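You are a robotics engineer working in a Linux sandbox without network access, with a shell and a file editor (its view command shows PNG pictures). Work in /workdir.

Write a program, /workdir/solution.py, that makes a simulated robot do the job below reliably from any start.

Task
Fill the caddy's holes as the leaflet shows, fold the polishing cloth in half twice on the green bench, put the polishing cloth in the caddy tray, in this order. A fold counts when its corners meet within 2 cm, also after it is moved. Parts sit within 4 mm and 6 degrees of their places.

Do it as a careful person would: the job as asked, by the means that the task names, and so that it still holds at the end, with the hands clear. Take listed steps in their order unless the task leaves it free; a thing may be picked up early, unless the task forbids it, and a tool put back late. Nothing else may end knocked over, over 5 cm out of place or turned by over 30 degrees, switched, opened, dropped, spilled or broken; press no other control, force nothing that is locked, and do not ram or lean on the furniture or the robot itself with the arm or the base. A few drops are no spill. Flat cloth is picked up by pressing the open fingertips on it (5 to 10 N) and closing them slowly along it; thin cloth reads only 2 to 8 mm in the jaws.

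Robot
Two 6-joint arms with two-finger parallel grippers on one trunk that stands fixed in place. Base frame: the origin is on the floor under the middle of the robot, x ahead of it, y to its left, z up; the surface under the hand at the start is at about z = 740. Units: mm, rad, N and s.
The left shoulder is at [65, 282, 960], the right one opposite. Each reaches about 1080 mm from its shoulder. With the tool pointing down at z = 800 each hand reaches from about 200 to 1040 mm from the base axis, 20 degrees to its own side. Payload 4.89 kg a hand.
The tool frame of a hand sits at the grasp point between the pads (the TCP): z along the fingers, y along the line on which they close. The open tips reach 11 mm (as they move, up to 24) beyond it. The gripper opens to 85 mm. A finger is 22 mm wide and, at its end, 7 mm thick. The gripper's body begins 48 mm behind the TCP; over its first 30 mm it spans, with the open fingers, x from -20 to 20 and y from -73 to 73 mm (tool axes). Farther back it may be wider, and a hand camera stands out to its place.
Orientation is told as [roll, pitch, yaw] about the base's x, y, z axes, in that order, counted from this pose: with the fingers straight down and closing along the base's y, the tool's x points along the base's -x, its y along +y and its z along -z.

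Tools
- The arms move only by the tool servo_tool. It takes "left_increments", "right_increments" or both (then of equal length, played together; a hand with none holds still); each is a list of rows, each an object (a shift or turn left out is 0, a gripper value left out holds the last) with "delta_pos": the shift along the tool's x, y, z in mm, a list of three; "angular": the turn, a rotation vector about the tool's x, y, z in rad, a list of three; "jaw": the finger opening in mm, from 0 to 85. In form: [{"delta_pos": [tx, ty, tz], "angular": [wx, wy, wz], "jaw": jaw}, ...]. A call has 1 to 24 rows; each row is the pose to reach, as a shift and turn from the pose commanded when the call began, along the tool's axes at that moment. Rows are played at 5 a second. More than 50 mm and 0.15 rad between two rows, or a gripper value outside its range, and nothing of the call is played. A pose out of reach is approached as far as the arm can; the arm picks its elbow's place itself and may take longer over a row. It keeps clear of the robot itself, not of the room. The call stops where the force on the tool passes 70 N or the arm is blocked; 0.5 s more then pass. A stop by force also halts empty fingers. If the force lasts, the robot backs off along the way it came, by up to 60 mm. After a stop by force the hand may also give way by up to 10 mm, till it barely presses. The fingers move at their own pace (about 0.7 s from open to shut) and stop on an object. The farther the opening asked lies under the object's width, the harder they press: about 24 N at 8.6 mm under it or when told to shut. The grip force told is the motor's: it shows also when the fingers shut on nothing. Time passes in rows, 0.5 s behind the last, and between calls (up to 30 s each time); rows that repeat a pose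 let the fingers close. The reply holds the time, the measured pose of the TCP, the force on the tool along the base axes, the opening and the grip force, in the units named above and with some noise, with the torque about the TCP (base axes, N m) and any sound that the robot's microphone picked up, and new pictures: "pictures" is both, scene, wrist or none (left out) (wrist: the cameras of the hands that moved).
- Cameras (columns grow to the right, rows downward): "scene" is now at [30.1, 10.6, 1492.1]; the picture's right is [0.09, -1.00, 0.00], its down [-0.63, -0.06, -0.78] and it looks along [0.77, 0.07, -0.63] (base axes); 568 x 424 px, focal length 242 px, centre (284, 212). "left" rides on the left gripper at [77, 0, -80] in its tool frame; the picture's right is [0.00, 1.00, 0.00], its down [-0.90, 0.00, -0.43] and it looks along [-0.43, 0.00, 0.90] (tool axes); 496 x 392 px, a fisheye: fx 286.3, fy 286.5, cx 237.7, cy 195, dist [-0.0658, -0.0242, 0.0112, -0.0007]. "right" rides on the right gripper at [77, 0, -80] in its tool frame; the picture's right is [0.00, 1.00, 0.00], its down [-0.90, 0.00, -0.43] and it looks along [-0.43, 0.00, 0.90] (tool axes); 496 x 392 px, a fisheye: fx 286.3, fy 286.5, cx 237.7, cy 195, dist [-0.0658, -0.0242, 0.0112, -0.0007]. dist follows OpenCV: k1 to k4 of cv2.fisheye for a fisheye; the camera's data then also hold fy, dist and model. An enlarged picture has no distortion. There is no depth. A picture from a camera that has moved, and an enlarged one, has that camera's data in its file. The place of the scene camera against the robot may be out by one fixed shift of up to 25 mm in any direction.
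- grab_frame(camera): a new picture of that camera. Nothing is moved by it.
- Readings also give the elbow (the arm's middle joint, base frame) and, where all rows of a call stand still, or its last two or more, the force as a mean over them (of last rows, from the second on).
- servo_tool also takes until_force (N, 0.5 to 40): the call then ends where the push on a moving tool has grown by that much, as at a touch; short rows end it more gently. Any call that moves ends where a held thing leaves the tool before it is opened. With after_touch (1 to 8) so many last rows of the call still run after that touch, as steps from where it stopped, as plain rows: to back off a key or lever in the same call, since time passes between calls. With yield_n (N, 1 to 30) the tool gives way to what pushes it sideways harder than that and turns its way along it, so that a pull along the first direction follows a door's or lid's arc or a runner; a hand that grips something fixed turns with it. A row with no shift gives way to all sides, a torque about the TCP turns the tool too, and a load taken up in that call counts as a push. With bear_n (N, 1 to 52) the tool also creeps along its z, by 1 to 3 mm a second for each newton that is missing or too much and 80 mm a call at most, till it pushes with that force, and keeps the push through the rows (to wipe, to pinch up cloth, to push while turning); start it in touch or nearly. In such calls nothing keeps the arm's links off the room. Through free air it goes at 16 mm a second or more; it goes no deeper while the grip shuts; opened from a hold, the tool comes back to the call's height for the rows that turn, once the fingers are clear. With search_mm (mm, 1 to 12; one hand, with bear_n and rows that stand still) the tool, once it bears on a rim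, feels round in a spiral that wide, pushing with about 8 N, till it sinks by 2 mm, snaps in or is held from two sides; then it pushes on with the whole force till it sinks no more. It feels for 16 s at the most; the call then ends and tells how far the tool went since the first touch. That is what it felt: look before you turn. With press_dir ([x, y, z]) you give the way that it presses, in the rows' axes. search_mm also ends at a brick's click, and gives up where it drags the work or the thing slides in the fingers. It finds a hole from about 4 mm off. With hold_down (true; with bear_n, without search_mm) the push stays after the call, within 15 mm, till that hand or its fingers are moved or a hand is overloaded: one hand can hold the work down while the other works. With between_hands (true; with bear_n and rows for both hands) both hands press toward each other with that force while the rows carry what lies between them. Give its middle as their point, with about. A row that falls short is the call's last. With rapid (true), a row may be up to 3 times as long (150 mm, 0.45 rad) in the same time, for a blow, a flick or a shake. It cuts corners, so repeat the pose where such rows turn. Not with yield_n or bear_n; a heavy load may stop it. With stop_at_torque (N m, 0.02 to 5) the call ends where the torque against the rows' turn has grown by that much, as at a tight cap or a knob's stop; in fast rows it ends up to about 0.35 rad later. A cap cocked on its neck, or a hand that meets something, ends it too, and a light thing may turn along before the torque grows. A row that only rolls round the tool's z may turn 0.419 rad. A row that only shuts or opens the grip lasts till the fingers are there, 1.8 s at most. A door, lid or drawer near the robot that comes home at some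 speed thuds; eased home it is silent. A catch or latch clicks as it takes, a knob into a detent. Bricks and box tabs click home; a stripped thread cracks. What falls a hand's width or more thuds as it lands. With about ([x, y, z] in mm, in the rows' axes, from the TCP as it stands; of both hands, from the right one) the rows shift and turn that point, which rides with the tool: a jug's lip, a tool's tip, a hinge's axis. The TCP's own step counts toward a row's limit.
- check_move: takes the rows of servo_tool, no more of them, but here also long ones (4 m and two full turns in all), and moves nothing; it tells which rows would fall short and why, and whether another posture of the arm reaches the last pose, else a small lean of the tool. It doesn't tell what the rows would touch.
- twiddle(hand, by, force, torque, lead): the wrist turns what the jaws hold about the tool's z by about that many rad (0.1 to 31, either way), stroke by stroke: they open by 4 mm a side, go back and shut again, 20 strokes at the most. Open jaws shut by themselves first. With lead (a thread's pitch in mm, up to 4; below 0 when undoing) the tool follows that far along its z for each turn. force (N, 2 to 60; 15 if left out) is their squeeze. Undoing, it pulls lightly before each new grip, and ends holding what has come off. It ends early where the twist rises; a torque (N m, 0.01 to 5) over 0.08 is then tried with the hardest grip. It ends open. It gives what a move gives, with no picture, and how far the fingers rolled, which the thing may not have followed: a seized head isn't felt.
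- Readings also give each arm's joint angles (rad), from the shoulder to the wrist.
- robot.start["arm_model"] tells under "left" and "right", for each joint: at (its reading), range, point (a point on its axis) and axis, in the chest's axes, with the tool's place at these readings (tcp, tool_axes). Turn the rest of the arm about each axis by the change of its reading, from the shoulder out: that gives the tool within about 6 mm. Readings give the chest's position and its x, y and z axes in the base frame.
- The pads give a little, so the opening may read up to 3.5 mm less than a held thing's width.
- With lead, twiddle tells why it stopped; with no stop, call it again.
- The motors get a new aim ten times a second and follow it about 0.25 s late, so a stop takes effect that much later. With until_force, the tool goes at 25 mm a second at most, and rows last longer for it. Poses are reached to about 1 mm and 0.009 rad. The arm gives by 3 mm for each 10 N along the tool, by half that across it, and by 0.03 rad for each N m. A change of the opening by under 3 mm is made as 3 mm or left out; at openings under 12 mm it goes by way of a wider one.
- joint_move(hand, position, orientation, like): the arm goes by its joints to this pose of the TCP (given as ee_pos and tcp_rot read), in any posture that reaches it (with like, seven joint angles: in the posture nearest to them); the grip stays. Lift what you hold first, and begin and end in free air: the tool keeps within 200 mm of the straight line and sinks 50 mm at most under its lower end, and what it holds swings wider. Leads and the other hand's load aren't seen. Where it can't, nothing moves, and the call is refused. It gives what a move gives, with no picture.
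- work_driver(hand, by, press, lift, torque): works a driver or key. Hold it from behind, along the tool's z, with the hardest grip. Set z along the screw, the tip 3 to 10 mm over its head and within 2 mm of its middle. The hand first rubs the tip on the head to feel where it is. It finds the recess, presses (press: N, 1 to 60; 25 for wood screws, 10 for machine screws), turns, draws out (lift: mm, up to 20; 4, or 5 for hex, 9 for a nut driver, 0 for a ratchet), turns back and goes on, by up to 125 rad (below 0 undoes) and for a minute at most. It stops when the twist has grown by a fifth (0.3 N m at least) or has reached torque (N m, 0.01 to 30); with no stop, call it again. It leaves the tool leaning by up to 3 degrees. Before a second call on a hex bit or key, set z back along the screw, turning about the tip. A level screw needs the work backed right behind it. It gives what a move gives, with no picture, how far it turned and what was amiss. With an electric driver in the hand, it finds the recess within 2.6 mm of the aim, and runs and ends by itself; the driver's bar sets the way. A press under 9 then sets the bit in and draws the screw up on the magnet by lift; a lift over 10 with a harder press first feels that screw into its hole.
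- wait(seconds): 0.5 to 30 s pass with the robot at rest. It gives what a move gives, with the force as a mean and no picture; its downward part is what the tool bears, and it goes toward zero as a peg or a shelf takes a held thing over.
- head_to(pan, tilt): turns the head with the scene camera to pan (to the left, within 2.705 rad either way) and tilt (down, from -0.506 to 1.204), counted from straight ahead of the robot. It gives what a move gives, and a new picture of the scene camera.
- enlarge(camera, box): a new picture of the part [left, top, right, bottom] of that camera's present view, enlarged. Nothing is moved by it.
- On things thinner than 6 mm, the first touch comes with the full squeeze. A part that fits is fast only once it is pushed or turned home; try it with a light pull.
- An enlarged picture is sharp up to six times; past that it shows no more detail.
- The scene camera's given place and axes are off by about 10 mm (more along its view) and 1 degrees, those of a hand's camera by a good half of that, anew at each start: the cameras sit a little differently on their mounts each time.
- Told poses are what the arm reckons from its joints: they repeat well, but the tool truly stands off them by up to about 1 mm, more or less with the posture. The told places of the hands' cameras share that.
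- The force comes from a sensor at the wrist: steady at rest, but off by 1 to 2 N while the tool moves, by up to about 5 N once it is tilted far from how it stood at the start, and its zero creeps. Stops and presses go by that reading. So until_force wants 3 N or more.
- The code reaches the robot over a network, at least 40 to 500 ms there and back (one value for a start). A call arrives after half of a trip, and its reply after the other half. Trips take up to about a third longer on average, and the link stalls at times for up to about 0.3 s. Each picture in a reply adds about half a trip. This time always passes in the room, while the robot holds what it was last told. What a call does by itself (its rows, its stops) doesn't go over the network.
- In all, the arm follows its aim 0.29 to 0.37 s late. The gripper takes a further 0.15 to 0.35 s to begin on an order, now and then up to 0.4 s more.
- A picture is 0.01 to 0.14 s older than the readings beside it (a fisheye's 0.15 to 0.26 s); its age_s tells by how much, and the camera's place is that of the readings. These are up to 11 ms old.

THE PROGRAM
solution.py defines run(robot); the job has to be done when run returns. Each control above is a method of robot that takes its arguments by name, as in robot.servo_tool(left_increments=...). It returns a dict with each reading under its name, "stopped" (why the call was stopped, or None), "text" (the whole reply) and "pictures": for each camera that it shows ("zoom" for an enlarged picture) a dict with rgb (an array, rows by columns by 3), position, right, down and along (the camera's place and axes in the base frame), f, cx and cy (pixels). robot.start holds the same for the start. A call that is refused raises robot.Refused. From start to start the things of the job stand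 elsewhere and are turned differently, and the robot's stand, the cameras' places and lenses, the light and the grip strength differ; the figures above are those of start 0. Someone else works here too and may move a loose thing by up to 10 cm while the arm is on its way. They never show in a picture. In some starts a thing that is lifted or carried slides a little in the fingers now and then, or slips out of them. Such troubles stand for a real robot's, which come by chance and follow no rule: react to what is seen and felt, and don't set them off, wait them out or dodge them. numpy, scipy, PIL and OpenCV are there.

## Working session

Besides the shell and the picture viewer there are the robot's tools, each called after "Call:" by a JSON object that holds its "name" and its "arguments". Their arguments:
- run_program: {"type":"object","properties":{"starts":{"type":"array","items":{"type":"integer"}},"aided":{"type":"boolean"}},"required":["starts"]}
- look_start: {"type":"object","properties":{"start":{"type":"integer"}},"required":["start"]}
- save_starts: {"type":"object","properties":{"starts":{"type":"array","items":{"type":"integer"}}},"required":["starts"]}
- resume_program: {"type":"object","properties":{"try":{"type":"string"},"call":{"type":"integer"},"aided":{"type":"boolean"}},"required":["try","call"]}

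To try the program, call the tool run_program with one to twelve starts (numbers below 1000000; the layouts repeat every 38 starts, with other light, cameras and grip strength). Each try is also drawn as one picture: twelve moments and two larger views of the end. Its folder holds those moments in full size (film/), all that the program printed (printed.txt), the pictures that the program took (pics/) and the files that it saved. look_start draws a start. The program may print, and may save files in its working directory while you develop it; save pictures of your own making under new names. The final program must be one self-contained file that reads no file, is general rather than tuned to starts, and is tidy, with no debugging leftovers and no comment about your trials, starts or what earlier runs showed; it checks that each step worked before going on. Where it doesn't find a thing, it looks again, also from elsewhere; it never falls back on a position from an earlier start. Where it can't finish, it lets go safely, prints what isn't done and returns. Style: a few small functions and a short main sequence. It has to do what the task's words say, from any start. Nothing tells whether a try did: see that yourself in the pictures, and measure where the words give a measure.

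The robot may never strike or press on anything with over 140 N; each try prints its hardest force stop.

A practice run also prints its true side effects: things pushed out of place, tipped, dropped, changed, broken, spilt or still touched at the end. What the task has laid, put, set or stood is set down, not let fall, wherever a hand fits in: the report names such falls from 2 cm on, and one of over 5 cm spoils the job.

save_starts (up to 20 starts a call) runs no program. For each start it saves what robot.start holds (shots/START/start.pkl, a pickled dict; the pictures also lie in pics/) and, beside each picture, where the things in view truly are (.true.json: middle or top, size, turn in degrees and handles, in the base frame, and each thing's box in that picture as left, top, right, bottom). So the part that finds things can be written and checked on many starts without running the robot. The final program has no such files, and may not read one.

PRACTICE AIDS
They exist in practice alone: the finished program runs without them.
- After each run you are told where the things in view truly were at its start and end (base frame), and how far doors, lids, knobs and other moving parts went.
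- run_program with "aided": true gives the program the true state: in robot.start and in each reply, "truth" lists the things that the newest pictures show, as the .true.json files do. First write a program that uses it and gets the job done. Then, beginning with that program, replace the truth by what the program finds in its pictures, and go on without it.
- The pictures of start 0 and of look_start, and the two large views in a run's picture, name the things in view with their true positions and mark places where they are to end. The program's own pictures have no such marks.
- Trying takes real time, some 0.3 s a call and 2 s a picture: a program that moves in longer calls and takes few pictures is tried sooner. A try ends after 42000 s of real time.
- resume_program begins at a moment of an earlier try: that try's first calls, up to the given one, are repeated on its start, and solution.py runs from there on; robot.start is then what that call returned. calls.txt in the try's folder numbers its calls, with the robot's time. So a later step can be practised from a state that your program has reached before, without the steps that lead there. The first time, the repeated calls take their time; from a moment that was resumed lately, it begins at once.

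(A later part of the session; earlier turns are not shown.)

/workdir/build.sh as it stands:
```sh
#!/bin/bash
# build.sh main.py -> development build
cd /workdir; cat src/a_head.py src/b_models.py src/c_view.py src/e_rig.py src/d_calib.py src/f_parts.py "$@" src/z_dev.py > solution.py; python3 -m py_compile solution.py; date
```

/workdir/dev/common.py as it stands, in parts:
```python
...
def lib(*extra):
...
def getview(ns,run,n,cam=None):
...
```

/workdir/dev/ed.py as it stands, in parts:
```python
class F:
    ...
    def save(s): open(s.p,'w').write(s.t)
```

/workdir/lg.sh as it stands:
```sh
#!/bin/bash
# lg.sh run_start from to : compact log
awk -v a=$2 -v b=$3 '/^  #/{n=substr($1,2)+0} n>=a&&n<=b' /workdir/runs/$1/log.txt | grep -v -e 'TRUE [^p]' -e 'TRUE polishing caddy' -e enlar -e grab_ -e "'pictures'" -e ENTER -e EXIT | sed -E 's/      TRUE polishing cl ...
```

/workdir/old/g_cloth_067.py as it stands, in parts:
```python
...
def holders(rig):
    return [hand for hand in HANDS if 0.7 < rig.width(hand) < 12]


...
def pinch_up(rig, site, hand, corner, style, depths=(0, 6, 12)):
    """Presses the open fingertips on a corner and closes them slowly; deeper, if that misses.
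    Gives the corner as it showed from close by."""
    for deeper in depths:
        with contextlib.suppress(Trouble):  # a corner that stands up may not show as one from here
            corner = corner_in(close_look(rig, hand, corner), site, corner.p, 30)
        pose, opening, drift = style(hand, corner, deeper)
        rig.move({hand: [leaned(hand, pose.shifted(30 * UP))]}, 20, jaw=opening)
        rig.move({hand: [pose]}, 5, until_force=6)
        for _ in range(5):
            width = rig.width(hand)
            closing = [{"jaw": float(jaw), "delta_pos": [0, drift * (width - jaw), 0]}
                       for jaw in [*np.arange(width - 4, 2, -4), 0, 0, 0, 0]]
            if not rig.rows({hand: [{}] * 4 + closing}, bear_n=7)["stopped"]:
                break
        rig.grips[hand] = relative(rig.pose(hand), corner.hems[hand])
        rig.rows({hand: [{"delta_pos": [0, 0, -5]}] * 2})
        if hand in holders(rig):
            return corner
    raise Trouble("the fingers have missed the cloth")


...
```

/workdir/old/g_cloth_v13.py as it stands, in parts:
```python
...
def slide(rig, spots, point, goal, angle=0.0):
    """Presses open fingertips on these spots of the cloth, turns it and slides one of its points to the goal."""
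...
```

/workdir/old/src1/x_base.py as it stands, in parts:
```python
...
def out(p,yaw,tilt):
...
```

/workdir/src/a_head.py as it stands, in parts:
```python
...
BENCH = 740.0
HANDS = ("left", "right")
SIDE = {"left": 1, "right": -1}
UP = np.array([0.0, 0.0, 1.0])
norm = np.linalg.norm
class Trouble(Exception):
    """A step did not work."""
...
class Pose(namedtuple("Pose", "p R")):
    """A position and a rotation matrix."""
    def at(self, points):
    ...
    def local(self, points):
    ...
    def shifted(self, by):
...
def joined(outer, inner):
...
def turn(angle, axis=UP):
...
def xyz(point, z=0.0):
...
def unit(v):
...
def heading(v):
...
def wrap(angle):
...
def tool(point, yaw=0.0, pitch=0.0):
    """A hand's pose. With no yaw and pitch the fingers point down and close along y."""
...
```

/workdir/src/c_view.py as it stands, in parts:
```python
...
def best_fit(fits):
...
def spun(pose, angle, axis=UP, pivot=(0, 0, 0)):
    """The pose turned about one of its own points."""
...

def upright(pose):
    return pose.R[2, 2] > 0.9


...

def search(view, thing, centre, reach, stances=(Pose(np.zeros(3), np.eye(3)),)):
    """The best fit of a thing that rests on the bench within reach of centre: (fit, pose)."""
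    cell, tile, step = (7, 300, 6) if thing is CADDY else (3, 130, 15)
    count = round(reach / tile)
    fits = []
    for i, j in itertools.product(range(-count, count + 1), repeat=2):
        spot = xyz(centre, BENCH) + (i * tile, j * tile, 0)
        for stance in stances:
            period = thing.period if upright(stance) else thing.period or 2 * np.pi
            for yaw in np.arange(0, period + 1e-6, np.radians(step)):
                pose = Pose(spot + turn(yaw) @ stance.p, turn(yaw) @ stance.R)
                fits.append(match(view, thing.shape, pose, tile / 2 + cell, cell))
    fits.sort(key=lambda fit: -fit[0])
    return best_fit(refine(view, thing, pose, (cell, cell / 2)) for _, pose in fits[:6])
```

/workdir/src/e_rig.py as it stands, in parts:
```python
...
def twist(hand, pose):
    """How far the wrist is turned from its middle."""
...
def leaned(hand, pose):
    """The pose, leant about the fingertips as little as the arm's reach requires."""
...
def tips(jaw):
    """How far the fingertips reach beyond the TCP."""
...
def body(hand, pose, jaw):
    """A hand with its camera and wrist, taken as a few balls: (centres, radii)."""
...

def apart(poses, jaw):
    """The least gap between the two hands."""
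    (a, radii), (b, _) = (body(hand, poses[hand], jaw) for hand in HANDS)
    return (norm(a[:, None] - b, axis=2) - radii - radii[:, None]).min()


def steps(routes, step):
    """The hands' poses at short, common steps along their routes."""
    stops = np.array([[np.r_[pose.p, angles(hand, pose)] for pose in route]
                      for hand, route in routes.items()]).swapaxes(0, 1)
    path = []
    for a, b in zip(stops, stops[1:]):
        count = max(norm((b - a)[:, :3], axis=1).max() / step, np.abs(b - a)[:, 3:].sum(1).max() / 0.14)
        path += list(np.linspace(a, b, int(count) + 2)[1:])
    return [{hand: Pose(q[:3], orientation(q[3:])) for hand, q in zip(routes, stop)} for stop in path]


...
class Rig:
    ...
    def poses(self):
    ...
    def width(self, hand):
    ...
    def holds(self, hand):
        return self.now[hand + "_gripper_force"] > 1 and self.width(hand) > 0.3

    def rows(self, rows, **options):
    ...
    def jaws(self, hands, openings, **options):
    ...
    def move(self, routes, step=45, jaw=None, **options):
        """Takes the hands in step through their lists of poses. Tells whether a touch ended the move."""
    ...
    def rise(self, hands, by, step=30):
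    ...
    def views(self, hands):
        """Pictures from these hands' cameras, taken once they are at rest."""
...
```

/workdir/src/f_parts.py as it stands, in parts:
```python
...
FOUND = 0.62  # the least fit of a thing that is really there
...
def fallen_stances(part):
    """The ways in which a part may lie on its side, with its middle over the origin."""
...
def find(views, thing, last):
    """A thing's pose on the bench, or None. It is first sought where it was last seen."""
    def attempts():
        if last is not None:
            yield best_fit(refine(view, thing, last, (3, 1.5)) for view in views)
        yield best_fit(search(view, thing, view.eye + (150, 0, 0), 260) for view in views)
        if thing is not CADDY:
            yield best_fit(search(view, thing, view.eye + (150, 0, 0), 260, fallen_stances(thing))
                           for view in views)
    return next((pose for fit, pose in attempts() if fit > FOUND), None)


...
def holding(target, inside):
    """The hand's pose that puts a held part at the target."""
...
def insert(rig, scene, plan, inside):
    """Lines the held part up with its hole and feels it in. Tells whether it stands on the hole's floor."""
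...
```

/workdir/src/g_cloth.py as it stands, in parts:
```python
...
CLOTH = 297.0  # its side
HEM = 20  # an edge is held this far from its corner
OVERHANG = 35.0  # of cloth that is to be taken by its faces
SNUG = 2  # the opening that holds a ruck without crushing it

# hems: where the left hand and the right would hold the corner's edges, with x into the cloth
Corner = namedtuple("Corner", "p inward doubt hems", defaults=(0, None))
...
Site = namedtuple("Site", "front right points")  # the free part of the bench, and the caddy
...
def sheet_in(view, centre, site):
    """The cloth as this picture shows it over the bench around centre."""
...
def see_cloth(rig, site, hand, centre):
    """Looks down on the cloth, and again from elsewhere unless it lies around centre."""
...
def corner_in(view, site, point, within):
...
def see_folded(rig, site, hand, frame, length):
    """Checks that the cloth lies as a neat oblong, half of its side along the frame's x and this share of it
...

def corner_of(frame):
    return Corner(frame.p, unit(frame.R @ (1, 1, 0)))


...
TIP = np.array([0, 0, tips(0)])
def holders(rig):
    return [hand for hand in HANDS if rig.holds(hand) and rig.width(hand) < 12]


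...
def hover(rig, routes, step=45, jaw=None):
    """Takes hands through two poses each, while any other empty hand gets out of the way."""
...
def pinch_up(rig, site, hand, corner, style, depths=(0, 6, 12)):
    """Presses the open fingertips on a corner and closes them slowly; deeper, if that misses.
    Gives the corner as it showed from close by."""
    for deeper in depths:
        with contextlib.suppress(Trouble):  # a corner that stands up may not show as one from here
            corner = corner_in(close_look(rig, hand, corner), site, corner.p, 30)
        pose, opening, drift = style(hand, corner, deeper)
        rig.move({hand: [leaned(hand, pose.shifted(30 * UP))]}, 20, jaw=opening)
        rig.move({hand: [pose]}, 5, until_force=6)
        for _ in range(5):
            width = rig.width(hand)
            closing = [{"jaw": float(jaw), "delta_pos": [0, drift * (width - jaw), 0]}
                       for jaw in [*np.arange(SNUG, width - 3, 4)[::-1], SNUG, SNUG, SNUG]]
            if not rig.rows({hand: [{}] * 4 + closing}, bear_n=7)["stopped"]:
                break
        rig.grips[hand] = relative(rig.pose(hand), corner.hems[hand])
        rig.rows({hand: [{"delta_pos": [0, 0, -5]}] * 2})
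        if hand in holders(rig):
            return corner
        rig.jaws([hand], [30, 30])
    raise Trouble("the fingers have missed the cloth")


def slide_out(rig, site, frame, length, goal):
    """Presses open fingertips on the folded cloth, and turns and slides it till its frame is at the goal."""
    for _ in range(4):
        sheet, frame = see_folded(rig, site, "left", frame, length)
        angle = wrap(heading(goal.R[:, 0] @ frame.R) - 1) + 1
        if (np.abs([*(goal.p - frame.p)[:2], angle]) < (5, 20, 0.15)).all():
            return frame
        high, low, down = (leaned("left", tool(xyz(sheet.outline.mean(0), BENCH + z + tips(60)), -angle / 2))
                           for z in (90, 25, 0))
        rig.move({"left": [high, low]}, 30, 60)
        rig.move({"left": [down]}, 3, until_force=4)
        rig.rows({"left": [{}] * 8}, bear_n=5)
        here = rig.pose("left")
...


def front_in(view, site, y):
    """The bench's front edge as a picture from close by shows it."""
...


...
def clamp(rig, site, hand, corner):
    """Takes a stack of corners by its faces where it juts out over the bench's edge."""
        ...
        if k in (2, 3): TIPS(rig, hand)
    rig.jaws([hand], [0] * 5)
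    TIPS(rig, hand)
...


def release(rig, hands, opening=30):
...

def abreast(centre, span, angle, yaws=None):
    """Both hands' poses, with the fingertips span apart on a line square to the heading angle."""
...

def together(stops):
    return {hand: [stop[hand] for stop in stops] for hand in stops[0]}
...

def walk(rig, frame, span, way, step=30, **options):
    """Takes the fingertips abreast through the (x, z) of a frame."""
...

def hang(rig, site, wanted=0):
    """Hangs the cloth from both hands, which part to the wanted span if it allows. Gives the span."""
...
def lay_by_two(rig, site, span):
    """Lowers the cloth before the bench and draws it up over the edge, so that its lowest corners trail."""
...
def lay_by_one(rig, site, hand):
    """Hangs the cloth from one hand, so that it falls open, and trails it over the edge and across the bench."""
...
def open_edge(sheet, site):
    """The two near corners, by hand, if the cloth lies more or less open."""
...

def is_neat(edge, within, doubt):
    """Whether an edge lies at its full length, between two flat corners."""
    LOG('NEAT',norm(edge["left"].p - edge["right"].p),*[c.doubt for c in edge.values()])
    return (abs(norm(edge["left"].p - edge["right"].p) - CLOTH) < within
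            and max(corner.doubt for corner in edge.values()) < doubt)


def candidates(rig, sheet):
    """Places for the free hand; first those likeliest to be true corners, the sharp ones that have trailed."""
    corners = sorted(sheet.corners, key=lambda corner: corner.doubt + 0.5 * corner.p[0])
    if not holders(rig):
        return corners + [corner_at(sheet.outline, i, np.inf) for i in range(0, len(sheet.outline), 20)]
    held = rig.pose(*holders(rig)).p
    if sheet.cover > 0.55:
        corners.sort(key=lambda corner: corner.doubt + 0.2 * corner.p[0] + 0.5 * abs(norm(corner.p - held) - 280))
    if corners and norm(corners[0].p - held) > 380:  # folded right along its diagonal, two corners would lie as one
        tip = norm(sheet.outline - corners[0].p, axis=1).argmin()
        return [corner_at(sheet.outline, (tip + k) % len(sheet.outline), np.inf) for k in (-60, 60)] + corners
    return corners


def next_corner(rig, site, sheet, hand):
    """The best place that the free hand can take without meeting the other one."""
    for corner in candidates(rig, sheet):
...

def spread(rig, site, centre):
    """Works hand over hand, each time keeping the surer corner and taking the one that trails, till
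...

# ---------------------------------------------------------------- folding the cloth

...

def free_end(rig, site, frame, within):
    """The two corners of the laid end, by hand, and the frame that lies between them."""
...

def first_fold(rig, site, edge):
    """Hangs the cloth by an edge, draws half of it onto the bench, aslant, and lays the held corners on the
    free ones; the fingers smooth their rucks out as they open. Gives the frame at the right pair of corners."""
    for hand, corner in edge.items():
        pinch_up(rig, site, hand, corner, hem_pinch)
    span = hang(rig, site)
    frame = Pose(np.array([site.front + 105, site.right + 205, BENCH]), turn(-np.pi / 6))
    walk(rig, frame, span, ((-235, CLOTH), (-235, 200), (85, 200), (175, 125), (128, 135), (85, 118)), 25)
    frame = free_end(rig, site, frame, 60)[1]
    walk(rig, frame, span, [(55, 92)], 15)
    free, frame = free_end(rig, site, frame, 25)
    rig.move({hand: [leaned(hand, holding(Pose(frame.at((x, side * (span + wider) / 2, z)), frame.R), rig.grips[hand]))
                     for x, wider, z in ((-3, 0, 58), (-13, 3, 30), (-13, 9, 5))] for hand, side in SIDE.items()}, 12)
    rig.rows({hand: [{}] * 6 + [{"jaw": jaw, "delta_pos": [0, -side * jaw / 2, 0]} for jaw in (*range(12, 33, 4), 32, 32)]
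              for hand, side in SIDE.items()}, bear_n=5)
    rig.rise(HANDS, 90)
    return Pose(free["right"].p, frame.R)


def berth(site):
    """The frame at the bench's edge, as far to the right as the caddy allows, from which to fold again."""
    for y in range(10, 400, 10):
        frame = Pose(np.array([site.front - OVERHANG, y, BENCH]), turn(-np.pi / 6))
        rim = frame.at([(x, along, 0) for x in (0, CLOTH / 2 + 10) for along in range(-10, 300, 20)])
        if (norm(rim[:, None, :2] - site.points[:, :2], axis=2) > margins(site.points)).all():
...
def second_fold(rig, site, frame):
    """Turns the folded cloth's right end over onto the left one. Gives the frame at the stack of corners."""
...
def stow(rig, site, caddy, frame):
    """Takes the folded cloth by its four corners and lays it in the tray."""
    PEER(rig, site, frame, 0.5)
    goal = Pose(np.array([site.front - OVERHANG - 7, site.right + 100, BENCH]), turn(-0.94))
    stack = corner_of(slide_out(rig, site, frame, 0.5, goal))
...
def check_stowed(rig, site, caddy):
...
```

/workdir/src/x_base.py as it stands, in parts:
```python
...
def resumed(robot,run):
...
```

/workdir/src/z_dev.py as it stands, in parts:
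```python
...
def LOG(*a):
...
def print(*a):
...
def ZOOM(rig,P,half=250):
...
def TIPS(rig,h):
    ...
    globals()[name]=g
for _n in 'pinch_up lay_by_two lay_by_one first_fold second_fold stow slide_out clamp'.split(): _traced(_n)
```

```bash
cd /workdir && python3 - <<'E'
import sys;sys.path.insert(0,'dev');from ed import F
F('f_parts.py').rep('''    return next((pose for fit, pose in attempts() if fit > FOUND), None)
''','''
    fit, pose = next((attempt for attempt in attempts() if attempt[0] > FOUND), (0, None))
    if pose and fit < 0.92 and thing.period == np.pi:  # a block looks much alike on each of its faces
        middle = pose.at(thing.shape[0][0].mean(0))
        pose = best_fit(search(view, thing, middle, 0, [STANDING, *fallen_stances(thing)]) for view in views)[1]
    return pose
''').save()
F('c_view.py').rep('stances=(Pose(np.zeros(3), np.eye(3)),)','stances=(STANDING,)').rep('''def upright(pose):''','''STANDING = Pose(np.zeros(3), np.eye(3))


def upright(pose):''').save()
E
cat dev/story.py dev/pick.py src/x_base.py; python3 dev/story.py 070 | cut -c1-420; python3 dev/sites.py | tail -5 | cut -c1-600
```

```text
# story.py RUN [starts]: the cloth's story in few words
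import sys,glob,re,ast,numpy as np
def pairs(C):
    C=np.array(C,float);d=lambda i,j:np.linalg.norm(C[i]-C[j]);p=lambda i,j:np.linalg.norm((C[i]-C[j])[:2])
    m=max(d(i,j) for i in range(4) for j in range(i))
    if m<70: return f'<{m:.0f}>'
    a=min([((0,1),(2,3)),((1,2),(0,3))],key=lambda q:d(*q[0])+d(*q[1]))
    a=sorted(a,key=lambda q:-C[q[0]][1])
    return '<'+' '.join(f'{d(i,j):.0f}' for i,j in a)+'>'
for f in sorted(glob.glob(f'/workdir/runs/{sys.argv[1]}_start*/log.txt'),key=lambda f:int(f.split('start')[1].split('/')[0])):
    st=f.split('start')[1].split('/')[0]
    if sys.argv[2:] and st not in sys.argv[2:]: continue
    out=[];C=None;n=0;free=0;wait=0
    for l in open(f):
        if m:=re.match(r'  #(\d+) ',l): n=int(m[1])
        if 'TRUE polishing cloth' in l: C=ast.literal_eval(l[l.index('[['):l.index(']]')+2])
        if l.startswith('SITE'): out.append(f'\n   SITE#{n}({l.split()[1][:3]},{float(l.split()[2]):.0f})')
        if l.startswith('SHEET'): out.append('s'+l.split()[1].lstrip('0'))
        w=l.split()
        if l.startswith('ENTER pinch_up'): style=w[3][0]
        if "'bear_n': 7" in l:
            h=re.search(r' ([LR])\d+ \[([^\]]*)\]',l);P=np.array(h[2].split(),float);wd=float(re.search(r' w([\d.]+)',l)[1])
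            d=np.linalg.norm(np.array(C)[:,:2]-P[:2],axis=1) if C else np.array([99])
            out.append((h[1] if style=='h' else h[1].lower())+(str(d.argmin()) if d.min()<(60 if style=='h' else 24) else '?')+('x' if wd<0.7 else f'w{wd:.0f}' if wd>2.4 else ''))
        if l.startswith('NEAT'): out.append('n({:.0f},{:.0f},{:.0f})'.format(*map(float,w[1:])))
        if l.startswith('FRONT'): out.append('c')
        if l.startswith('SPAN'): out.append('sp'+w[1][:3])
        if l.startswith('ENTER lay_by_one'): out.append('one')
        if l.startswith('ENTER first_fold'): out.append(f'F1#{n}')
        if l.startswith('EXIT') and w[1] in('first_fold','second_fold','stow','slide_out'): out.append({'fi':'fold1','se':'fold2','st':'stow','sl':'slide'}[w[1][:2]]+(pairs(C) if C else ''))
        if l.startswith('OBLONG'): ob='ob('+','.join(x[1:] if x[0]=='0' else x for x in (w[1],w[2],w[4]))+')'
        if 'neatly folded' in l: out.append(ob)

        if l.startswith('STOWED'): out.append(f'STOWED#{n}:'+l.split()[1][:3])
        if l.startswith(('PRINT','CRASH','REFUSED')): out.append(f'[#{n} '+l.strip().replace('PRINT ','').replace('Trying again: ','')[:42]+']')
        if 'out of reach,' in l: out.append(f'(reach#{n})')
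        if 'thud' in l: out.append(f'(thud#{n})')
    print(st+':',*out)
# pick.py run cols height start:lo-hi ... : montage of my pictures whose call numbers lie in the ranges
import sys,glob,cv2,numpy as np,os
run,cols,H=sys.argv[1],int(sys.argv[2]),int(sys.argv[3]);W=H*4//3;rows=[]
for a in sys.argv[4:]:
    s,r=a.split(':');lo,hi=map(int,r.split('-'));ims=[]
    for f in sorted(glob.glob(f'/workdir/runs/{run}_start{s}/my_*{os.environ.get("K","")}.jpg')):
        n=int(f.split('my_')[1][:4])
        if lo<=n<=hi:
            im=cv2.resize(cv2.imread(f),(W,H),interpolation=cv2.INTER_AREA);cv2.putText(im,f'{s}#{n}',(3,14),0,0.5,(255,255,255),1);ims.append(im)
    if not os.environ.get('PACK'): ims+=[np.zeros((H,W,3),np.uint8)]*(-len(ims)%cols)
    rows+=ims
rows+=[np.zeros((H,W,3),np.uint8)]*(-len(rows)%cols)
cv2.imwrite('/workdir/view/a.png',np.vstack([np.hstack(rows[i:i+cols]) for i in range(0,len(rows),cols)]))
def own():
    return np.array(TRUTH['polishing cloth']['own_corners'],float)
def inward(C,k):
    return unit((unit(C[(k+1)%4]-C[k])+unit(C[k-1]-C[k]))*(1,1,0))
def hz(rig,h,P,half):
    c=rig.view(h);P=np.array(P,float);u,v=c.pixels(P);r=half*c.picture['f']/norm(P-c.eye)
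    im=rig.call('enlarge',camera=h,box=[int(max(0,u-r*1.33)),int(max(0,v-r)),int(min(496,u+r*1.33)),int(min(392,v+r))])['pictures']['zoom']['rgb']
    cv2.imwrite(f'my_{rig.robot.n:04d}h.jpg',im[...,::-1])
def hv(rig,hs=HANDS):
    for h,v in zip(hs,rig.views(hs)): cv2.imwrite(f'my_{rig.robot.n:04d}{h[0]}.jpg',v.rgb[110:380,60:420,::-1])
def tr(f,*a,**k):
    try: return f(*a,**k)
    except Trouble as t: LOG('TROUBLE',t)
def mounts(rig,run):
    rig.mounts=_pickle.load(open(f'/workdir/runs/{run}/mounts.pkl','rb'))
def resumed(robot,run):
    rig=Rig(robot);rig.call('wait',seconds=0.5);mounts(rig,run)
    a,b=_pickle.load(open(f'/workdir/runs/{run}/site.pkl','rb'))
    return rig,Site(a[0]-9*(run<"039"),*a[1:]),Pose(*b)
def knowing(caddy):
    return {CADDY.name:caddy,**{p.name:hole(p,caddy) for p in PARTS}}
def tipzoom(rig,h):
    im=rig.call('enlarge',camera=h,box=[158,150,318,270])['pictures']['zoom']['rgb']
    cv2.imwrite(f'my_{rig.robot.n:04d}h.jpg',im[...,::-1])
def scrape(rig,hand,point,inward,depth=22,opening=40,tilt=0.0,bear=7,pics=False):
    s=min((1,-1),key=lambda s:twist(hand,tool(point,heading(inward)-s*np.pi/2)))
    pose=tool(xyz(point+(depth-opening/2)*inward,BENCH+6+tips(opening)),heading(inward)-s*np.pi/2)
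    pose=spun(pose,tilt,np.cross(inward,UP),(0,0,tips(opening)))
    rig.move({hand:[pose.shifted(30*UP)]},20,jaw=opening)
    rig.move({hand:[pose]},5,until_force=6)
    rig.rows({hand:[{}]*5},bear_n=bear)
    for ws in ([np.arange(opening-4,11,-4.),[8,4,0,0,0,0]] if pics else [list(np.arange(opening-4,3,-4.))+[0]*4]):
        w0=rig.width(hand)
        rig.rows({hand:[{'jaw':float(w),'delta_pos':((w0-w)/2*inward@pose.R).tolist()} for w in ws]},bear_n=bear)
        if pics: tipzoom(rig,hand)
0: 
   SITE#133(527,-63) s.17 l0 one s.36 r?w4 s.48 r3 s.9 n(290,19,28) F1#176 L1 R2 n(286,12,0) n(287,21,0) fold1<26 13> s.48 s.48 slide<26 10> s.49 R? fold2<26> s.26 ob(.54,.56,.88) [#240 the cloth does not lie neatly folded] 
   SITE#245(527,-63) s.26 l? one s.27 s.27 r?w3 r? sp235 s.52 r0w30 r0 sp253 s.52 l3 l3 sp255 s.21 l2 l2 one s.23 s.23 r3w16 r3 sp234 s.45 l1w34 l1 s.34 s.34 r3w30 r3 s.24 s.24 l?w3 sp254 s.2 s.19 r3w9 sp254 s.23 s.22 l? sp254 s.38 r3w21 r3 sp255 s.58 l? sp255 s.58 r? s.52 l3 sp255 s.47 (reach#495) (reach#497) (reach#498) (reach#499) r?w45 (reach#500) (reach#503) (reach#505) (reach#506) (reach#507) r?w45 (reach#508) 
5: 
   SITE#103(526,-90) s.28 l3w3 one s.51 r1 r1 s.46 l0 l0 sp255 s.66 r2 r2 r2w3 s.43 l3 sp254 s.79 n(293,7,16) F1#192 L0 R1 n(284,2,3) n(284,0,4) fold1<10 10> s.42 s.43 slide<7 10> s.43 R? R?w3 R? fold2<34> s.24 s.24 s.24 slide<33> stow<35> s.24 STOWED#306:82.
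8: [#21 stopped in row 3 (right hand): the held th] [#74 stopped in row 6 (left hand): the held thi] [#105 stopped in row 11 (right hand): the held t] [#117 Not done: not found: beeswax jar]
10: [#76 stopped in row 6 (left hand): the held thi] [#123 the cork block is not in the jaws] [#157 stopped in row 10 (left hand): the held th] [#165 the cork block is not where it was] [#173 the cork block is not where it was] [#181 the cork block is not where it was] [#189 the cork block is not where it was] [#197 the cork block is not where it was] [#205 the cork block is not where it was] [#213 the cork block is 
12: [#51 the beeswax jar is not where it was] 
   SITE#96(579,103) s.18 l2w3 l3w11 one s.27 s.27 one s.29 s.29 one s.29 s.29 one s.29 s.29 one s.29 s.29 one s.29 s.29 one s.29 s.29 one s.29 s.29 one s.29 s.29 one s.29 s.29 one s.29 s.29 one s.29 s.29 one s.29 s.29 one s.29 s.29 one s.29 s.29 one s.29 s.29 one s.29 s.29 one [#233 the cloth does not come to lie flat] 
   SITE#238(579,103) s.32 l?w3 one s.41 s.41 one s.35 one s.36 one s.36 one s.35 one s.36 one s.36 one s.35 one s.35 one s.35 one s.35 one s.35 one s.35 one s.35 one s.35 one s.35 one s.35 one [#336 the cloth does not come to lie flat] [#338 Not done: the cloth does not lie folded in]
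17: [#23 the shellac bottle has slipped from the ja] [#39 stopped in row 5 (right hand): the held th] [#123 stopped in row 13 (left hand): the held th] 
   SITE#150(577,-90) s.19 l0 one s.43 r?w3 [#170 stopped in row 14 (right hand): the held t] one 
   SITE#180(577,-90) s.53 l2 one s.43 r?w3 s.46 r3 r3 s.82 n(277,84,16) L1 L1 R0 R0 s.83 n(291,8,64) L2 R3w4 s.88 n(275,69,13) l1w3 l1w3 one s.42 r2w3 sp254 s.63 l0 s.46 l1w3 sp254 s.41 l0 l0 s.32 r3 sp254 s.71 L1 L1 R2 R2w4 s.74 L0 R3 R3 s.79 n(243,69,22) l? one s.37 r0w10 s.39 l3 l3 sp243 s.45 l? one s.25 s.25 r? sp254 [#517 the cloth does not come to lie flat] [#519 Not done: the cloth does not lie folded in]
18: [#85 the cork block is not where it was] 
   SITE#113(528,25) s.15 l0 one s.32 r2 s.43 r3 s.88 n(293,37,7) F1#156 L1w2 R2w2 n(288,8,0) n(287,6,0) fold1<21 9> s.46 s.46 slide<20 9> s.46 R? R? fold2<34> s.26 s.26 s.26 slide<38> stow<39> s.26 ob(.57,.52,.87) [#262 the cloth does not lie neatly folded] 
   SITE#267(529,25) s.26 r2 one s.41 l?w2 l?w2 s.5 l3 s.91 n(288,39,29) F1#311 L0w3 L0 R1 R? n(286,0,11) n(284,0,5) fold1<14 73> s.38 ob(.41,1.01,.91) [#349 the cloth does not lie neatly folded] [#351 Not done: the cloth does not lie folded in]
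19: [#21 stopped in row 4 (left hand): the held thi] [#36 stopped in row 4 (left hand): the held thi] 
   SITE#150(577,-90) s.17 l0w30 l0 one s.45 r2 r2 s.37 l3 s.91 n(290,24,1) F1#201 L0 R1 n(285,0,2) n(286,0,0) fold1<13 18> s.41 s.4 s.4 slide<15 18> s.39 R? fold2<33> s.22 ob(.51,.5,.88) [#272 the cloth does not lie neatly folded] 
   SITE#277(577,-90) s.22 l?w3 one s.24 s.24 one s.24 s.24 one s.24 s.24 one s.23 s.23 one s.24 s.23 one s.24 s.24 one s.24 s.24 one s.24 s.24 one s.23 s.23 one s.24 s.23 one s.24 s.23 one s.23 s.23 one s.24 s.23 one s.23 s.23 one s.24 s.23 one s.24 s.23 one s.24 s.23 one [#407 the cloth does not come to lie flat] [#409 Not done: the cloth does not lie folded in]
28 528.0 -21 630.0 [ 749. -250.] 160  17 797 c268 |   3 799 c232 |   0 757 c187 |
30 578.0 -46 630.0 [ 780. -303.] -15  22 797 c272 |   9 796 c261 |   0 779 c218 |
31 628.0 -65 580.0 [ 864. -282.] -170  29 800 c261 |  14 801 c232 |   2 800 c195 |
33 578.0 -45 580.0 [ 817. -279.] 28  22 798 c260 |   9 797 c227 |   0 780 c186 |
35 528.0 -63 580.0 [ 714. -274.] -90  10 797 c315 |   0 787 c276 |   0 730 c229 |
```

```bash
cd /workdir && PACK=1 K='[sc]' python3 dev/pick.py 070 5 220 17:222-300 && ./lg.sh 070_start17 222 236 | cut -c1-260
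```

```text
  #222 L16 [601 205 1090] a-90 w2.0 R16 [600 -65 1089] a90 w2.0 
   T 620,-86,803 | 581,156,848 | 601,204,1075 | 601,-62,1077
   T 620,-85,803 | 589,164,846 | 601,204,1075 | 601,-62,1078
  #224 L24 [861 194 813] a-90 w2.0 R24 [863 -74 815] a90 w2.0 
   T 618,-91,741 | 671,183,753 | 861,194,798 | 863,-70,803
  #225 L2 [901 194 773] a-90 w2.0 R2 [903 -73 775] a90 w2.0 
   T 648,-101,741 | 689,175,753 | 902,193,758 | 903,-70,763
  #226 R2 [903 -74 775] a90 w30 
   T 648,-101,741 | 688,175,753 | 901,193,757 | 918,-65,770
  #227 R9 [900 -74 926] [-5 -1 90] w30 
   T 648,-101,741 | 688,175,753 | 901,193,757 | 937,-67,742
  #228 R9 [695 69 1167] [ 0 -6 28] w30 
   T 648,-101,741 | 688,175,753 | 901,194,757 | 937,-67,742
SHEET 0.82 (913,184) d11 (648,-99) d16 (939,-69) d63 (678,176) d84
  #230 L2 [901 194 772] a-90 w30 
   T 648,-101,741 | 688,175,753 | 915,190,765 | 937,-69,741
  #231 L9 [901 194 922] a-90 w30 
   T 648,-101,741 | 688,175,753 | 929,191,747 | 937,-69,741
NEAT 276 84 16
  #232 L16 [710 144 848] a-42 w30 R16 [540 -519 1120] a0 w30 
CLOSE [677 175] (677,173) d78 off[ 12. 253.]
  #234 L8 [692 149 796] a-105 w30 
  #235 L6 [691 148 766] a-105 F[-0.2 -0.5 0.5] w30 {'until_force': 6}
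   T 648,-101,741 | 687,176,751 | 929,191,747 | 937,-69,741
  #236 L14 [705 144 764] a-105 F[-1.5 -0.3 7.5] w2.0 {'bear_n': 7}
   T 643,-89,741 | 702,158,748 | 928,197,749 | 934,-72,742
```

View /workdir/view/a.png

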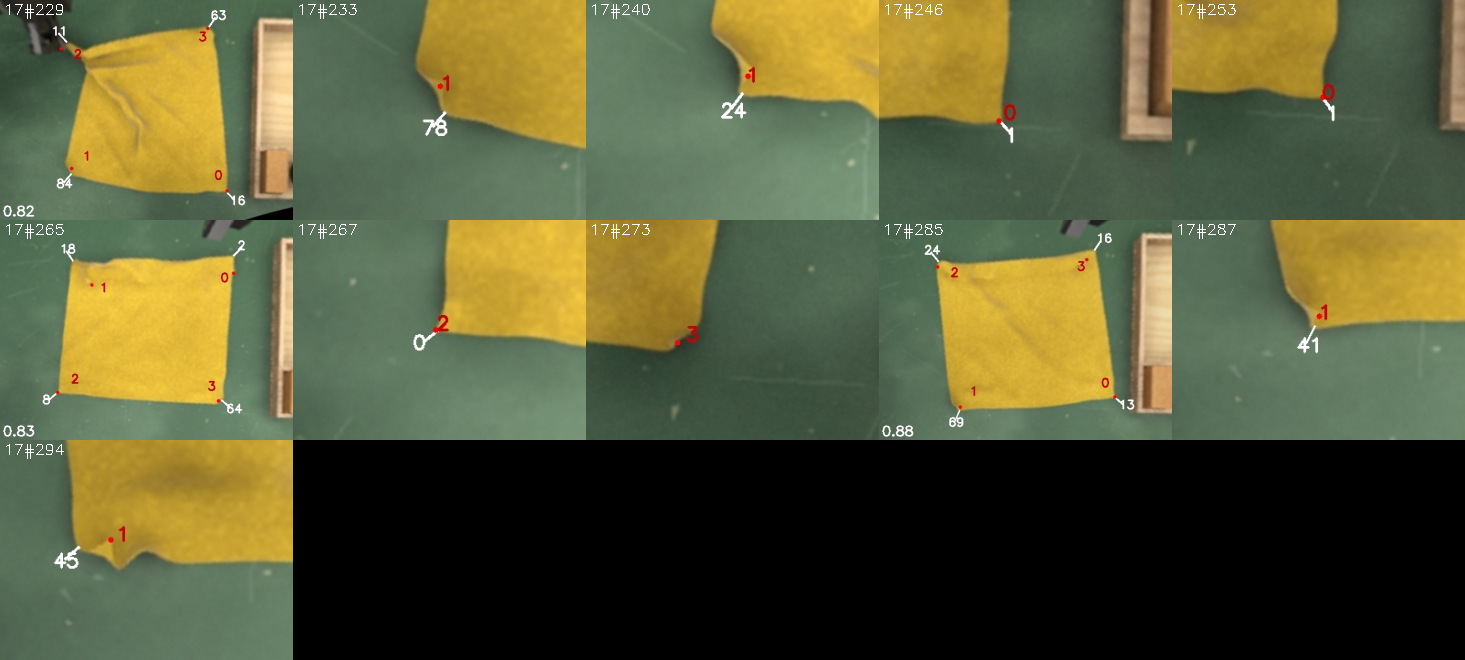

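```bash
cd /workdir && grep -n -A12 '#493 ' runs/070_start0/log.txt | grep -v TRUE | cut -c1-330; python3 dev/sites.py | awk '{printf "%s:(%s,%s) ",$1,$2,$3}'; echo; for s in 0 5 12 17 18 19; do echo "== $s $(grep -m1 SITE runs/070_start$s/log.txt)"; grep -A14 'EXIT lay_by_one' runs/070_start$s/log.txt | grep SHEET | head -3 | cut -c1-150; done
```

```text
940:  #493 servo t=1156.6/2824 R9 [647.8 91.1 1167.2] [ 0 -6 31] F[0.7 -1.5 -0.6] w29.7 g0 
942-  #494 servo t=1157.5/2826 R1 [647.5 91.0 1167.1] [ 0 -6 31] F[0.8 -2.0 -0.4] w29.7 g0 {'pictures': 'wrist'}
943-SHEET 0.47 (804,-33) d10 (625,176) d0 (865,206) d14 (878,-27) d62
944-ENTER pinch_up right tip_pinch
945-  #495 servo t=1160.5/2833 R12 [658.6 141.4 956.7] [  0  -1 -32] F[0.4 -1.9 0.1] w29.7 g0  right hand out of reach, approached as far as the arm can: row 10 (row 10: the arm would meet the other arm; short by 24.0 mm and 0.122 rad)
947-  #496 servo t=1161.5/2836 R1 [658.7 141.5 957.1] [  0  -1 -32] F[0.7 -2.0 -0.1] w29.7 g0 {'pictures': 'wrist'}
948-CLOSE [624.8 176.2] (624,176) d0 off[  1. 201.]
949-  #497 servo t=1163.3/2840 R9 [658.8 141.5 955.9] [  0  -1 -32] F[0.8 -1.8 0.0] w44.9 g0  right hand out of reach, approached as far as the arm can: row 1 (row 1: the arm would meet the other arm; short by 17.0 mm and 0.017 rad)
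950-  #498 servo t=1164.2/2842 R24 [658.1 142.2 954.1] [  0  -1 -32] F[0.3 -1.6 0.2] w44.6 g0 {'until_force': 6} right hand out of reach, approached as far as the arm can: row 1 (row 1: the arm would meet the other arm; short by 3.0 mm and 0.0 rad)
951-  #499 servo t=1165.2/2845 R15 [658.3 142.1 954.1] [  0  -1 -32] F[0.5 -1.8 0.5] w44.6 g0 {'until_force': 6} right hand out of reach, approached as far as the arm can: row 1 (row 1: the arm would meet the other arm; short by 5.0 mm and 0.0 rad)
952-  #500 servo t=1166.2/2848 R17 [658.3 142.1 954.1] [  0  -1 -32] F[0.6 -1.9 0.2] w44.6 g0 {'bear_n': 7} right hand out of reach, approached as far as the arm can: row 1 (row 1: the arm would meet the robot's body; short by 0.0 mm and 0.0 rad)
0:(528.0,-62) 2:(528.0,100) 6:(528.0,-58) 7:(528.0,-29) 10:(528.0,136) 12:(578.0,105) 13:(528.0,43) 14:(578.0,-61) 15:(578.0,-90) 16:(578.0,-90) 17:(578.0,-90) 18:(528.0,24) 19:(578.0,-90) 20:(578.0,23) 21:(578.0,-90) 25:(578.0,-26) 28:(528.0,-21) 30:(578.0,-46) 31:(628.0,-65) 33:(578.0,-45) 35:(528.0,-63) 
== 0 SITE 527.0 -63.34
SHEET 0.36 (825,330) d6 (547,74) d3 (783,116) d57 (766,328) d74 (581,55) d92
SHEET 0.27 (681,268) d30 (832,339) d35 (747,130) d37 (847,182) d59
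SHEET 0.27 (681,268) d29 (830,337) d35 (748,129) d37 (846,181) d52
== 5 SITE 526.0 -90
SHEET 0.51 (822,304) d0 (607,18) d27 (806,45) d83
== 12 SITE 579.0 103.38
SHEET 0.27 (906,518) d3 (825,238) d24 (858,507) d74 (749,264) d78 (744,371) d80
SHEET 0.27 (907,516) d4 (824,239) d23 (865,510) d55 (736,290) d74 (743,369) d80
SHEET 0.29 (904,517) d11 (852,244) d13 (860,508) d54 (747,266) d66
== 17 SITE 577.0 -90
SHEET 0.43 (888,313) d5 (730,-51) d7
SHEET 0.53 (883,317) d6 (737,-56) d8 (819,-34) d58 (682,103) d81
SHEET 0.43 (876,304) d8 (607,-9) d17 (773,8) d93
== 18 SITE 528.0 24.57
SHEET 0.32 (829,425) d7 (591,145) d6
SHEET 0.41 (825,73) d26 (672,225) d60 (605,383) d54 (826,229) d85 (768,359) d91
== 19 SITE 577.0 -90
SHEET 0.45 (878,307) d0 (671,-3) d2 (852,8) d50
SHEET 0.24 (887,317) d5 (716,232) d31 (852,145) d78 (732,260) d93
SHEET 0.24 (890,314) d10 (717,229) d23 (852,145) d89 (926,176) d83 (731,256) d90
```

```bash
cd /workdir && cp src/g_cloth.py old/g_cloth_070.py && cp src/e_rig.py old/e_rig_070.py && python3 - <<'E'
import sys;sys.path.insert(0,'dev');from ed import F
F('e_rig.py').rep('''self.now[hand + "_gripper_force"] > 1 and self.width(hand) > 0.3''','''self.now[hand + "_gripper_force"] > 5 and self.width(hand) > 0.7''').span('def apart(','def steps(','''def apart(poses, jaw):
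    """The least gap between the two hands or, as seen from above, between a wrist and the other arm."""
    (a, radii), (b, _) = (body(hand, poses[hand], jaw) for hand in HANDS)
    arms = np.r_[np.linspace(a[1], (65, 282, 0), 16) - b[1], np.linspace(b[1], (65, -282, 0), 16) - a[1]]
    return min((norm(a[:, None] - b, axis=2) - radii - radii[:, None]).min(), norm(arms[:, :2], axis=1).min() - 110)


''').save()
f=F('g_cloth.py')
f.rep('''OVERHANG = 35.0  # of cloth that is to be taken by its faces
SNUG = 2  # the opening that holds a ruck without crushing it
''','''OVERHANG = {1: 22.0, 2: 26.0, 4: 33.0}  # by layers, of cloth that is to be taken by its faces
''')
f.rep('if rig.holds(hand) and rig.width(hand) < 12]','if 0.7 < rig.width(hand) < 12]')
f.rep('[*np.arange(SNUG, width - 3, 4)[::-1], SNUG, SNUG, SNUG]','[*np.arange(width - 4, 2, -4), 0, 0, 0, 0]')
f.rep('rig.jaws([hand], [0] * 5)','rig.jaws([hand], [0] * 3)')
f.span('def slide_out(','def front_in(','''def slide(rig, ways, angle):
    """Presses open fingertips on the cloth, and takes each hand from its spot to its goal while they turn it."""
    def over(*heights):
        return {hand: [leaned(hand, tool(xyz(spot, BENCH + z + tips(60)), -angle / 2)) for z in heights]
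                for hand, (spot, _) in ways.items()}

    hover(rig, over(90, 25), 30, 60)
    rig.move(over(0), 3, until_force=4)
    rig.rows({hand: [{}] * 8 for hand in ways}, bear_n=5)
    rig.move({hand: [spun(rig.pose(hand), angle, UP, TIP).shifted(xyz(goal - spot))]
              for hand, (spot, goal) in ways.items()}, 7, bear_n=5)
    rig.rise(ways, 80)


def slide_edge_out(rig, site, edge):
    """Slides the open cloth till its near edge juts out over the bench's. Gives that edge."""
    goal = Pose(np.array([site.front - OVERHANG[1], site.right + 185, BENCH]), np.eye(3))
    for _ in range(3):
        R = frame_of(edge).R
        slide(rig, {hand: (edge[hand].p + R @ (60, -55 * side, 0), goal.at((60, (CLOTH / 2 - 55) * side, 0)))
                    for hand, side in SIDE.items()}, -heading(R[:, 0]))
        edge = see_edge(rig, site, goal, 40)
        if all(abs(corner.p[0] - goal.p[0]) < 5 for corner in edge.values()):
            return edge
    raise Trouble("the cloth does not slide to the bench's edge")


def slide_out(rig, site, frame, length, goal):
    """Turns and slides the folded cloth till its frame is at the goal. Gives that frame."""
    for _ in range(4):
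        sheet, frame = see_folded(rig, site, "left", frame, length)
        angle = wrap(heading(goal.R[:, 0] @ frame.R) - 1) + 1
        if (np.abs([*(goal.p - frame.p)[:2], angle]) < (5, 20, 0.15)).all():
            return frame
        middle = sheet.outline.mean(0)
        slide(rig, {"left": (middle, goal.at(frame.local(middle)))}, angle)
        frame = goal
    raise Trouble("the cloth does not slide to the bench's edge")


''')
f.rep('''def corner_of(frame):''','''def is_neat(edge, within, doubt):
    """Whether an edge lies at its full length, between two flat corners."""
    LOG('NEAT',norm(edge["left"].p - edge["right"].p),*[c.doubt for c in edge.values()])
    return (abs(norm(edge["left"].p - edge["right"].p) - CLOTH) < within
            and max(corner.doubt for corner in edge.values()) < doubt)


def see_edge(rig, site, frame, within):
    """The two corners, by hand, of the flat edge that lies along the frame's y, under both cameras."""
    edge = {hand: corner_in(view, site, frame.at((0, SIDE[hand] * CLOTH / 2, 0)), within)
            for hand, view in zip(HANDS, rig.views(HANDS))}
    LOG('FREE',*[frame.local(c.p) for c in edge.values()])
    if not is_neat(edge, 22, 50):
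        raise Trouble("the cloth's edge does not lie flat")
    return edge


def frame_of(edge):
    left, right = edge["left"].p, edge["right"].p
    return Pose(xyz((left + right) / 2, BENCH), turn(heading(left - right) - np.pi / 2))


def corner_of(frame):''')
i=f.t.rindex('def is_neat(');j=f.t.index('def candidates(');f.t=f.t[:i]+'''def smooth(rig, hand, sheet, corner):
    """One fingertip holds the cloth down while the other strokes a dog ear out."""
    i = norm(sheet.outline - corner.p, axis=1).argmin()
    a, b, c, d = sheet.outline.take(np.add(i, (-80, -35, 35, 80)), 0, mode="wrap")
    u, v = unit(b - a), unit(c - d)
    flat, inward = b + u * np.cross(c - b, v)[2] / max(np.cross(u, v)[2], -0.5, key=abs), -unit(u + v)
    pose = tool(xyz(flat + 38 * inward, BENCH) + TIP, heading(inward) - SIDE[hand] * np.pi / 2)
    pose = spun(pose, 0.07, np.cross(UP, inward), TIP)
    LOG('SMOOTH',corner.p,flat,inward*100)
    hover(rig, {hand: [leaned(hand, pose.shifted(z * UP)) for z in (120, 30)]}, jaw=0)
    rig.move({hand: [pose]}, 4, until_force=4)
    rig.rows({hand: [{}] * 4 + [{"jaw": jaw, "delta_pos": [0, -SIDE[hand] * jaw / 2, 0]}
                                for jaw in (*range(12, 45, 4), 44, 44)]}, bear_n=4)
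    TIPS(rig, hand)
    rig.rise([hand], 90)


'''+f.t[j:]
f.span('def abreast(','def together(','''def abreast(centre, span, angle, yaws=None, tilt=0):
    """Both hands' poses, with the fingertips span apart on a line square to the heading angle."""
    across = turn(angle)[:, 1]
    yaws = angle + np.radians([-90, 90]) if yaws is None else yaws
    return {hand: leaned(hand, spun(tool(centre + side * span / 2 * across + TIP, yaw), -tilt, across, TIP))
            for (hand, side), yaw in zip(SIDE.items(), yaws)}


''')
f.span('def walk(','def hang(','''def walk(rig, frame, span, way, step=30, tilt=0, **options):
    """Takes the fingertips abreast through the (x, z) of a frame."""
    stops = [abreast(frame.at((x, 0, z)), span, heading(frame.R[:, 0]), tilt=tilt) for x, z in way]
    return rig.move(together(stops), step, **options)


''')
f.span('def spread(','# ---------------------------------------------------------------- folding','''def hand_over(rig, site, sheet, hand, doubts):
    """The free hand takes the corner that has trailed, the cloth is laid out anew, and the surer corner is kept."""
    if corner := next_corner(rig, site, sheet, hand):
        doubts[hand] = min(pinch_up(rig, site, hand, corner, tip_pinch).doubt, 200)
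    if len(holders(rig)) == 2:
        lay_by_two(rig, site, hang(rig, site, CLOTH - 42))
        keeper, loser = sorted(HANDS, key=doubts.get)
        doubts[keeper] += 60  # a corner that is held for long gets twisted
        release(rig, [loser])
    elif corner or doubts[holders(rig)[0]] < np.inf:
        lay_by_one(rig, site, *holders(rig))
        doubts[holders(rig)[0]] += 0 if corner else np.inf
    else:  # even trailed towards it, the cloth has stayed out of the free hand's reach
        release(rig, holders(rig))


def spread(rig, site, centre):
    """Works hand over hand till the cloth is open, then lays it out by an edge till it lies flat.
    Gives its near edge."""
    doubts, lays = {}, 0
    for _ in range(18):
        free = [hand for hand in HANDS if hand not in holders(rig)]
        hand = free[0 if centre[1] > -60 else -1]
        sheet = see_cloth(rig, site, hand, centre)
        if edge := open_edge(sheet, site):
            release(rig, holders(rig))
            if ears := [side for side in HANDS if sheet.cover > 0.72 and edge[side].doubt >= 40]:
                for side in ears:
                    smooth(rig, side, sheet, edge[side])
                sheet = see_cloth(rig, site, hand, centre)
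                edge = open_edge(sheet, site)
        if edge and sheet.cover > 0.75 and is_neat(edge, 14, 40):
            return edge
        lays = lays + 1 if edge and lays < 2 else 0  # a tuck that outlasts two of these has to be hung out
        if lays:
            for hand, corner in edge.items():
                pinch_up(rig, site, hand, corner, hem_pinch)
            lay_by_two(rig, site, hang(rig, site))
            release(rig, HANDS)
        else:
            hand_over(rig, site, sheet, hand, doubts)
        centre = (site.front + 180, site.right + 190) if lays or holders(rig) else sheet.outline.mean(0)
    raise Trouble("the cloth does not come to lie flat")


''')
f.span('def free_end(','def berth(','''def first_fold(rig, site, edge):
    """Hangs the cloth by its near corners, draws half of it onto the bench, aslant, and lays the held corners
    on the free ones. Gives the frame at the right pair of corners."""
    edge = slide_edge_out(rig, site, edge)
    for hand, side in SIDE.items():
        clamp(rig, site, hand, Corner(edge[hand].p, turn(-side * np.pi / 4)[:, 0]))
    span = hang(rig, site) + 3
    frame = Pose(np.array([site.front + 105, site.right + 205, BENCH]), turn(-np.pi / 6))
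    walk(rig, frame, span, ((-235, CLOTH + 15), (-235, 210), (105, 210), (167, 160), (120, 150)), 25)
    frame = frame_of(see_edge(rig, site, frame, 60))
    walk(rig, frame, span, [(85, 100), (55, 57)], 15, tilt=0.6)
    free = see_edge(rig, site, frame, 25)
    frame = frame_of(free)
    ZOOM(rig, frame.at((60, 0, 0)), 130)
    half = sum(norm(corners["left"].p - corners["right"].p) for corners in (edge, free)) / 4
    rig.move({hand: [leaned(hand, holding(joined(frame, Pose((x, side * half, z), turn(-side * np.pi / 4))), rig.grips[hand]))
                     for x, z in ((14, 32), (3, 15))] for hand, side in SIDE.items()}, 10)
    ZOOM(rig, frame.at((60, 0, 0)), 130)
    release(rig, HANDS, 12)
    ZOOM(rig, frame.at((60, 0, 0)), 130)
    return Pose(free["right"].p, frame.R)


''')
f.rep('site.front - OVERHANG, y, BENCH','site.front - OVERHANG[2], y, BENCH').rep('site.front - OVERHANG - 7,','site.front - OVERHANG[4],')
f.save()
F('z_dev.py').rep("slide_out clamp'","slide_out clamp smooth slide_edge_out'").save()
E
cat > src/x7.py <<'E'
def run(robot):
    rig,site,caddy=resumed(robot,'070_start17')
    edge=spread(rig,site,(site.front+180,site.right+190))
    frame=first_fold(rig,site,edge)
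    frame=second_fold(rig,site,frame)
    stow(rig,site,caddy,frame)
    check_stowed(rig,site,caddy)
E
./build.sh src/g_cloth.py src/x_base.py src/x7.py
python3 - <<'E'
import sys;sys.path.insert(0,'/workdir/dev')
from common import *
NS=lib('g_cloth');globals().update(NS)
a,b=pickle.load(open('/workdir/runs/070_start17/site.pkl','rb'));site=Site(*a)
for n in (229,265,285):
    v=getview(NS,'070_start17',n);sh=sheet_in(v,xyz((site.front+180,site.right+190),742),site);e=open_edge(sh,site)
    for h,corner in e.items():
        i = norm(sh.outline - corner.p, axis=1).argmin()
        a, b, c, d = sh.outline.take(np.add(i, (-80, -35, 35, 80)), 0, mode="wrap")
        u, v = unit(b - a), unit(c - d)
        flat, inward = b + u * np.cross(c - b, v)[2] / max(np.cross(u, v)[2], -0.5, key=abs), -unit(u + v)
        pose = tool(xyz(flat + 38 * inward, BENCH) + TIP, heading(inward) - SIDE[h] * np.pi / 2)
        pose = spun(pose, 0.07, np.cross(UP, inward), TIP)
        print(n,h,round(corner.doubt),corner.p,flat,inward,np.cross(u,v)[2].round(2),-SIDE[h]*pose.R[:,1],round(twist(h,pose),2))
E
```

```text
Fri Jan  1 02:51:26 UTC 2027
229 left 84 [677.86 175.75 742.  ] [677.84 192.23 742.  ] [ 0.54 -0.84 -0.  ] -1.0 [-0.54  0.84  0.07] 2.36
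229 right 16 [648.15 -99.23 742.  ] [ 649.49 -104.21  742.  ] [ 0.66  0.75 -0.  ] -1.0 [-0.66 -0.75  0.07] 2.09
265 left 8 [678.39 233.73 742.  ] [678.66 235.39 742.  ] [ 0.62 -0.78 -0.  ] -1.0 [-0.62  0.78  0.07] 2.33
265 right 64 [663.69 -56.72 742.  ] [656.22 -57.02 742.  ] [ 0.76  0.65 -0.  ] -1.0 [-0.76 -0.65  0.07] 1.9
285 left 69 [637.37 160.41 742.  ] [639.96 174.37 742.  ] [ 0.76 -0.65 -0.  ] -0.99 [-0.76  0.65  0.07] 2.05
285 right 13 [ 661.03 -114.05  742.  ] [ 662.54 -118.23  742.  ] [ 0.59  0.8  -0.  ] -1.0 [-0.59 -0.8   0.07] 2.19
```

```bash
cd /workdir && python3 - <<'E'
import sys;sys.path.insert(0,'dev');from ed import F
F('g_cloth.py').rep('max(np.cross(u, v)[2], -0.5, key=abs)','min(np.cross(u, v)[2], -0.5)').rep('heading(inward) - SIDE[hand] * np.pi / 2)','heading(inward) + SIDE[hand] * np.pi / 2)').rep('[0, -SIDE[hand] * jaw / 2, 0]','[0, SIDE[hand] * jaw / 2, 0]').save()
E
./build.sh src/g_cloth.py src/x_base.py src/x7.py
```

```text
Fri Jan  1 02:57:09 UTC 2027
```

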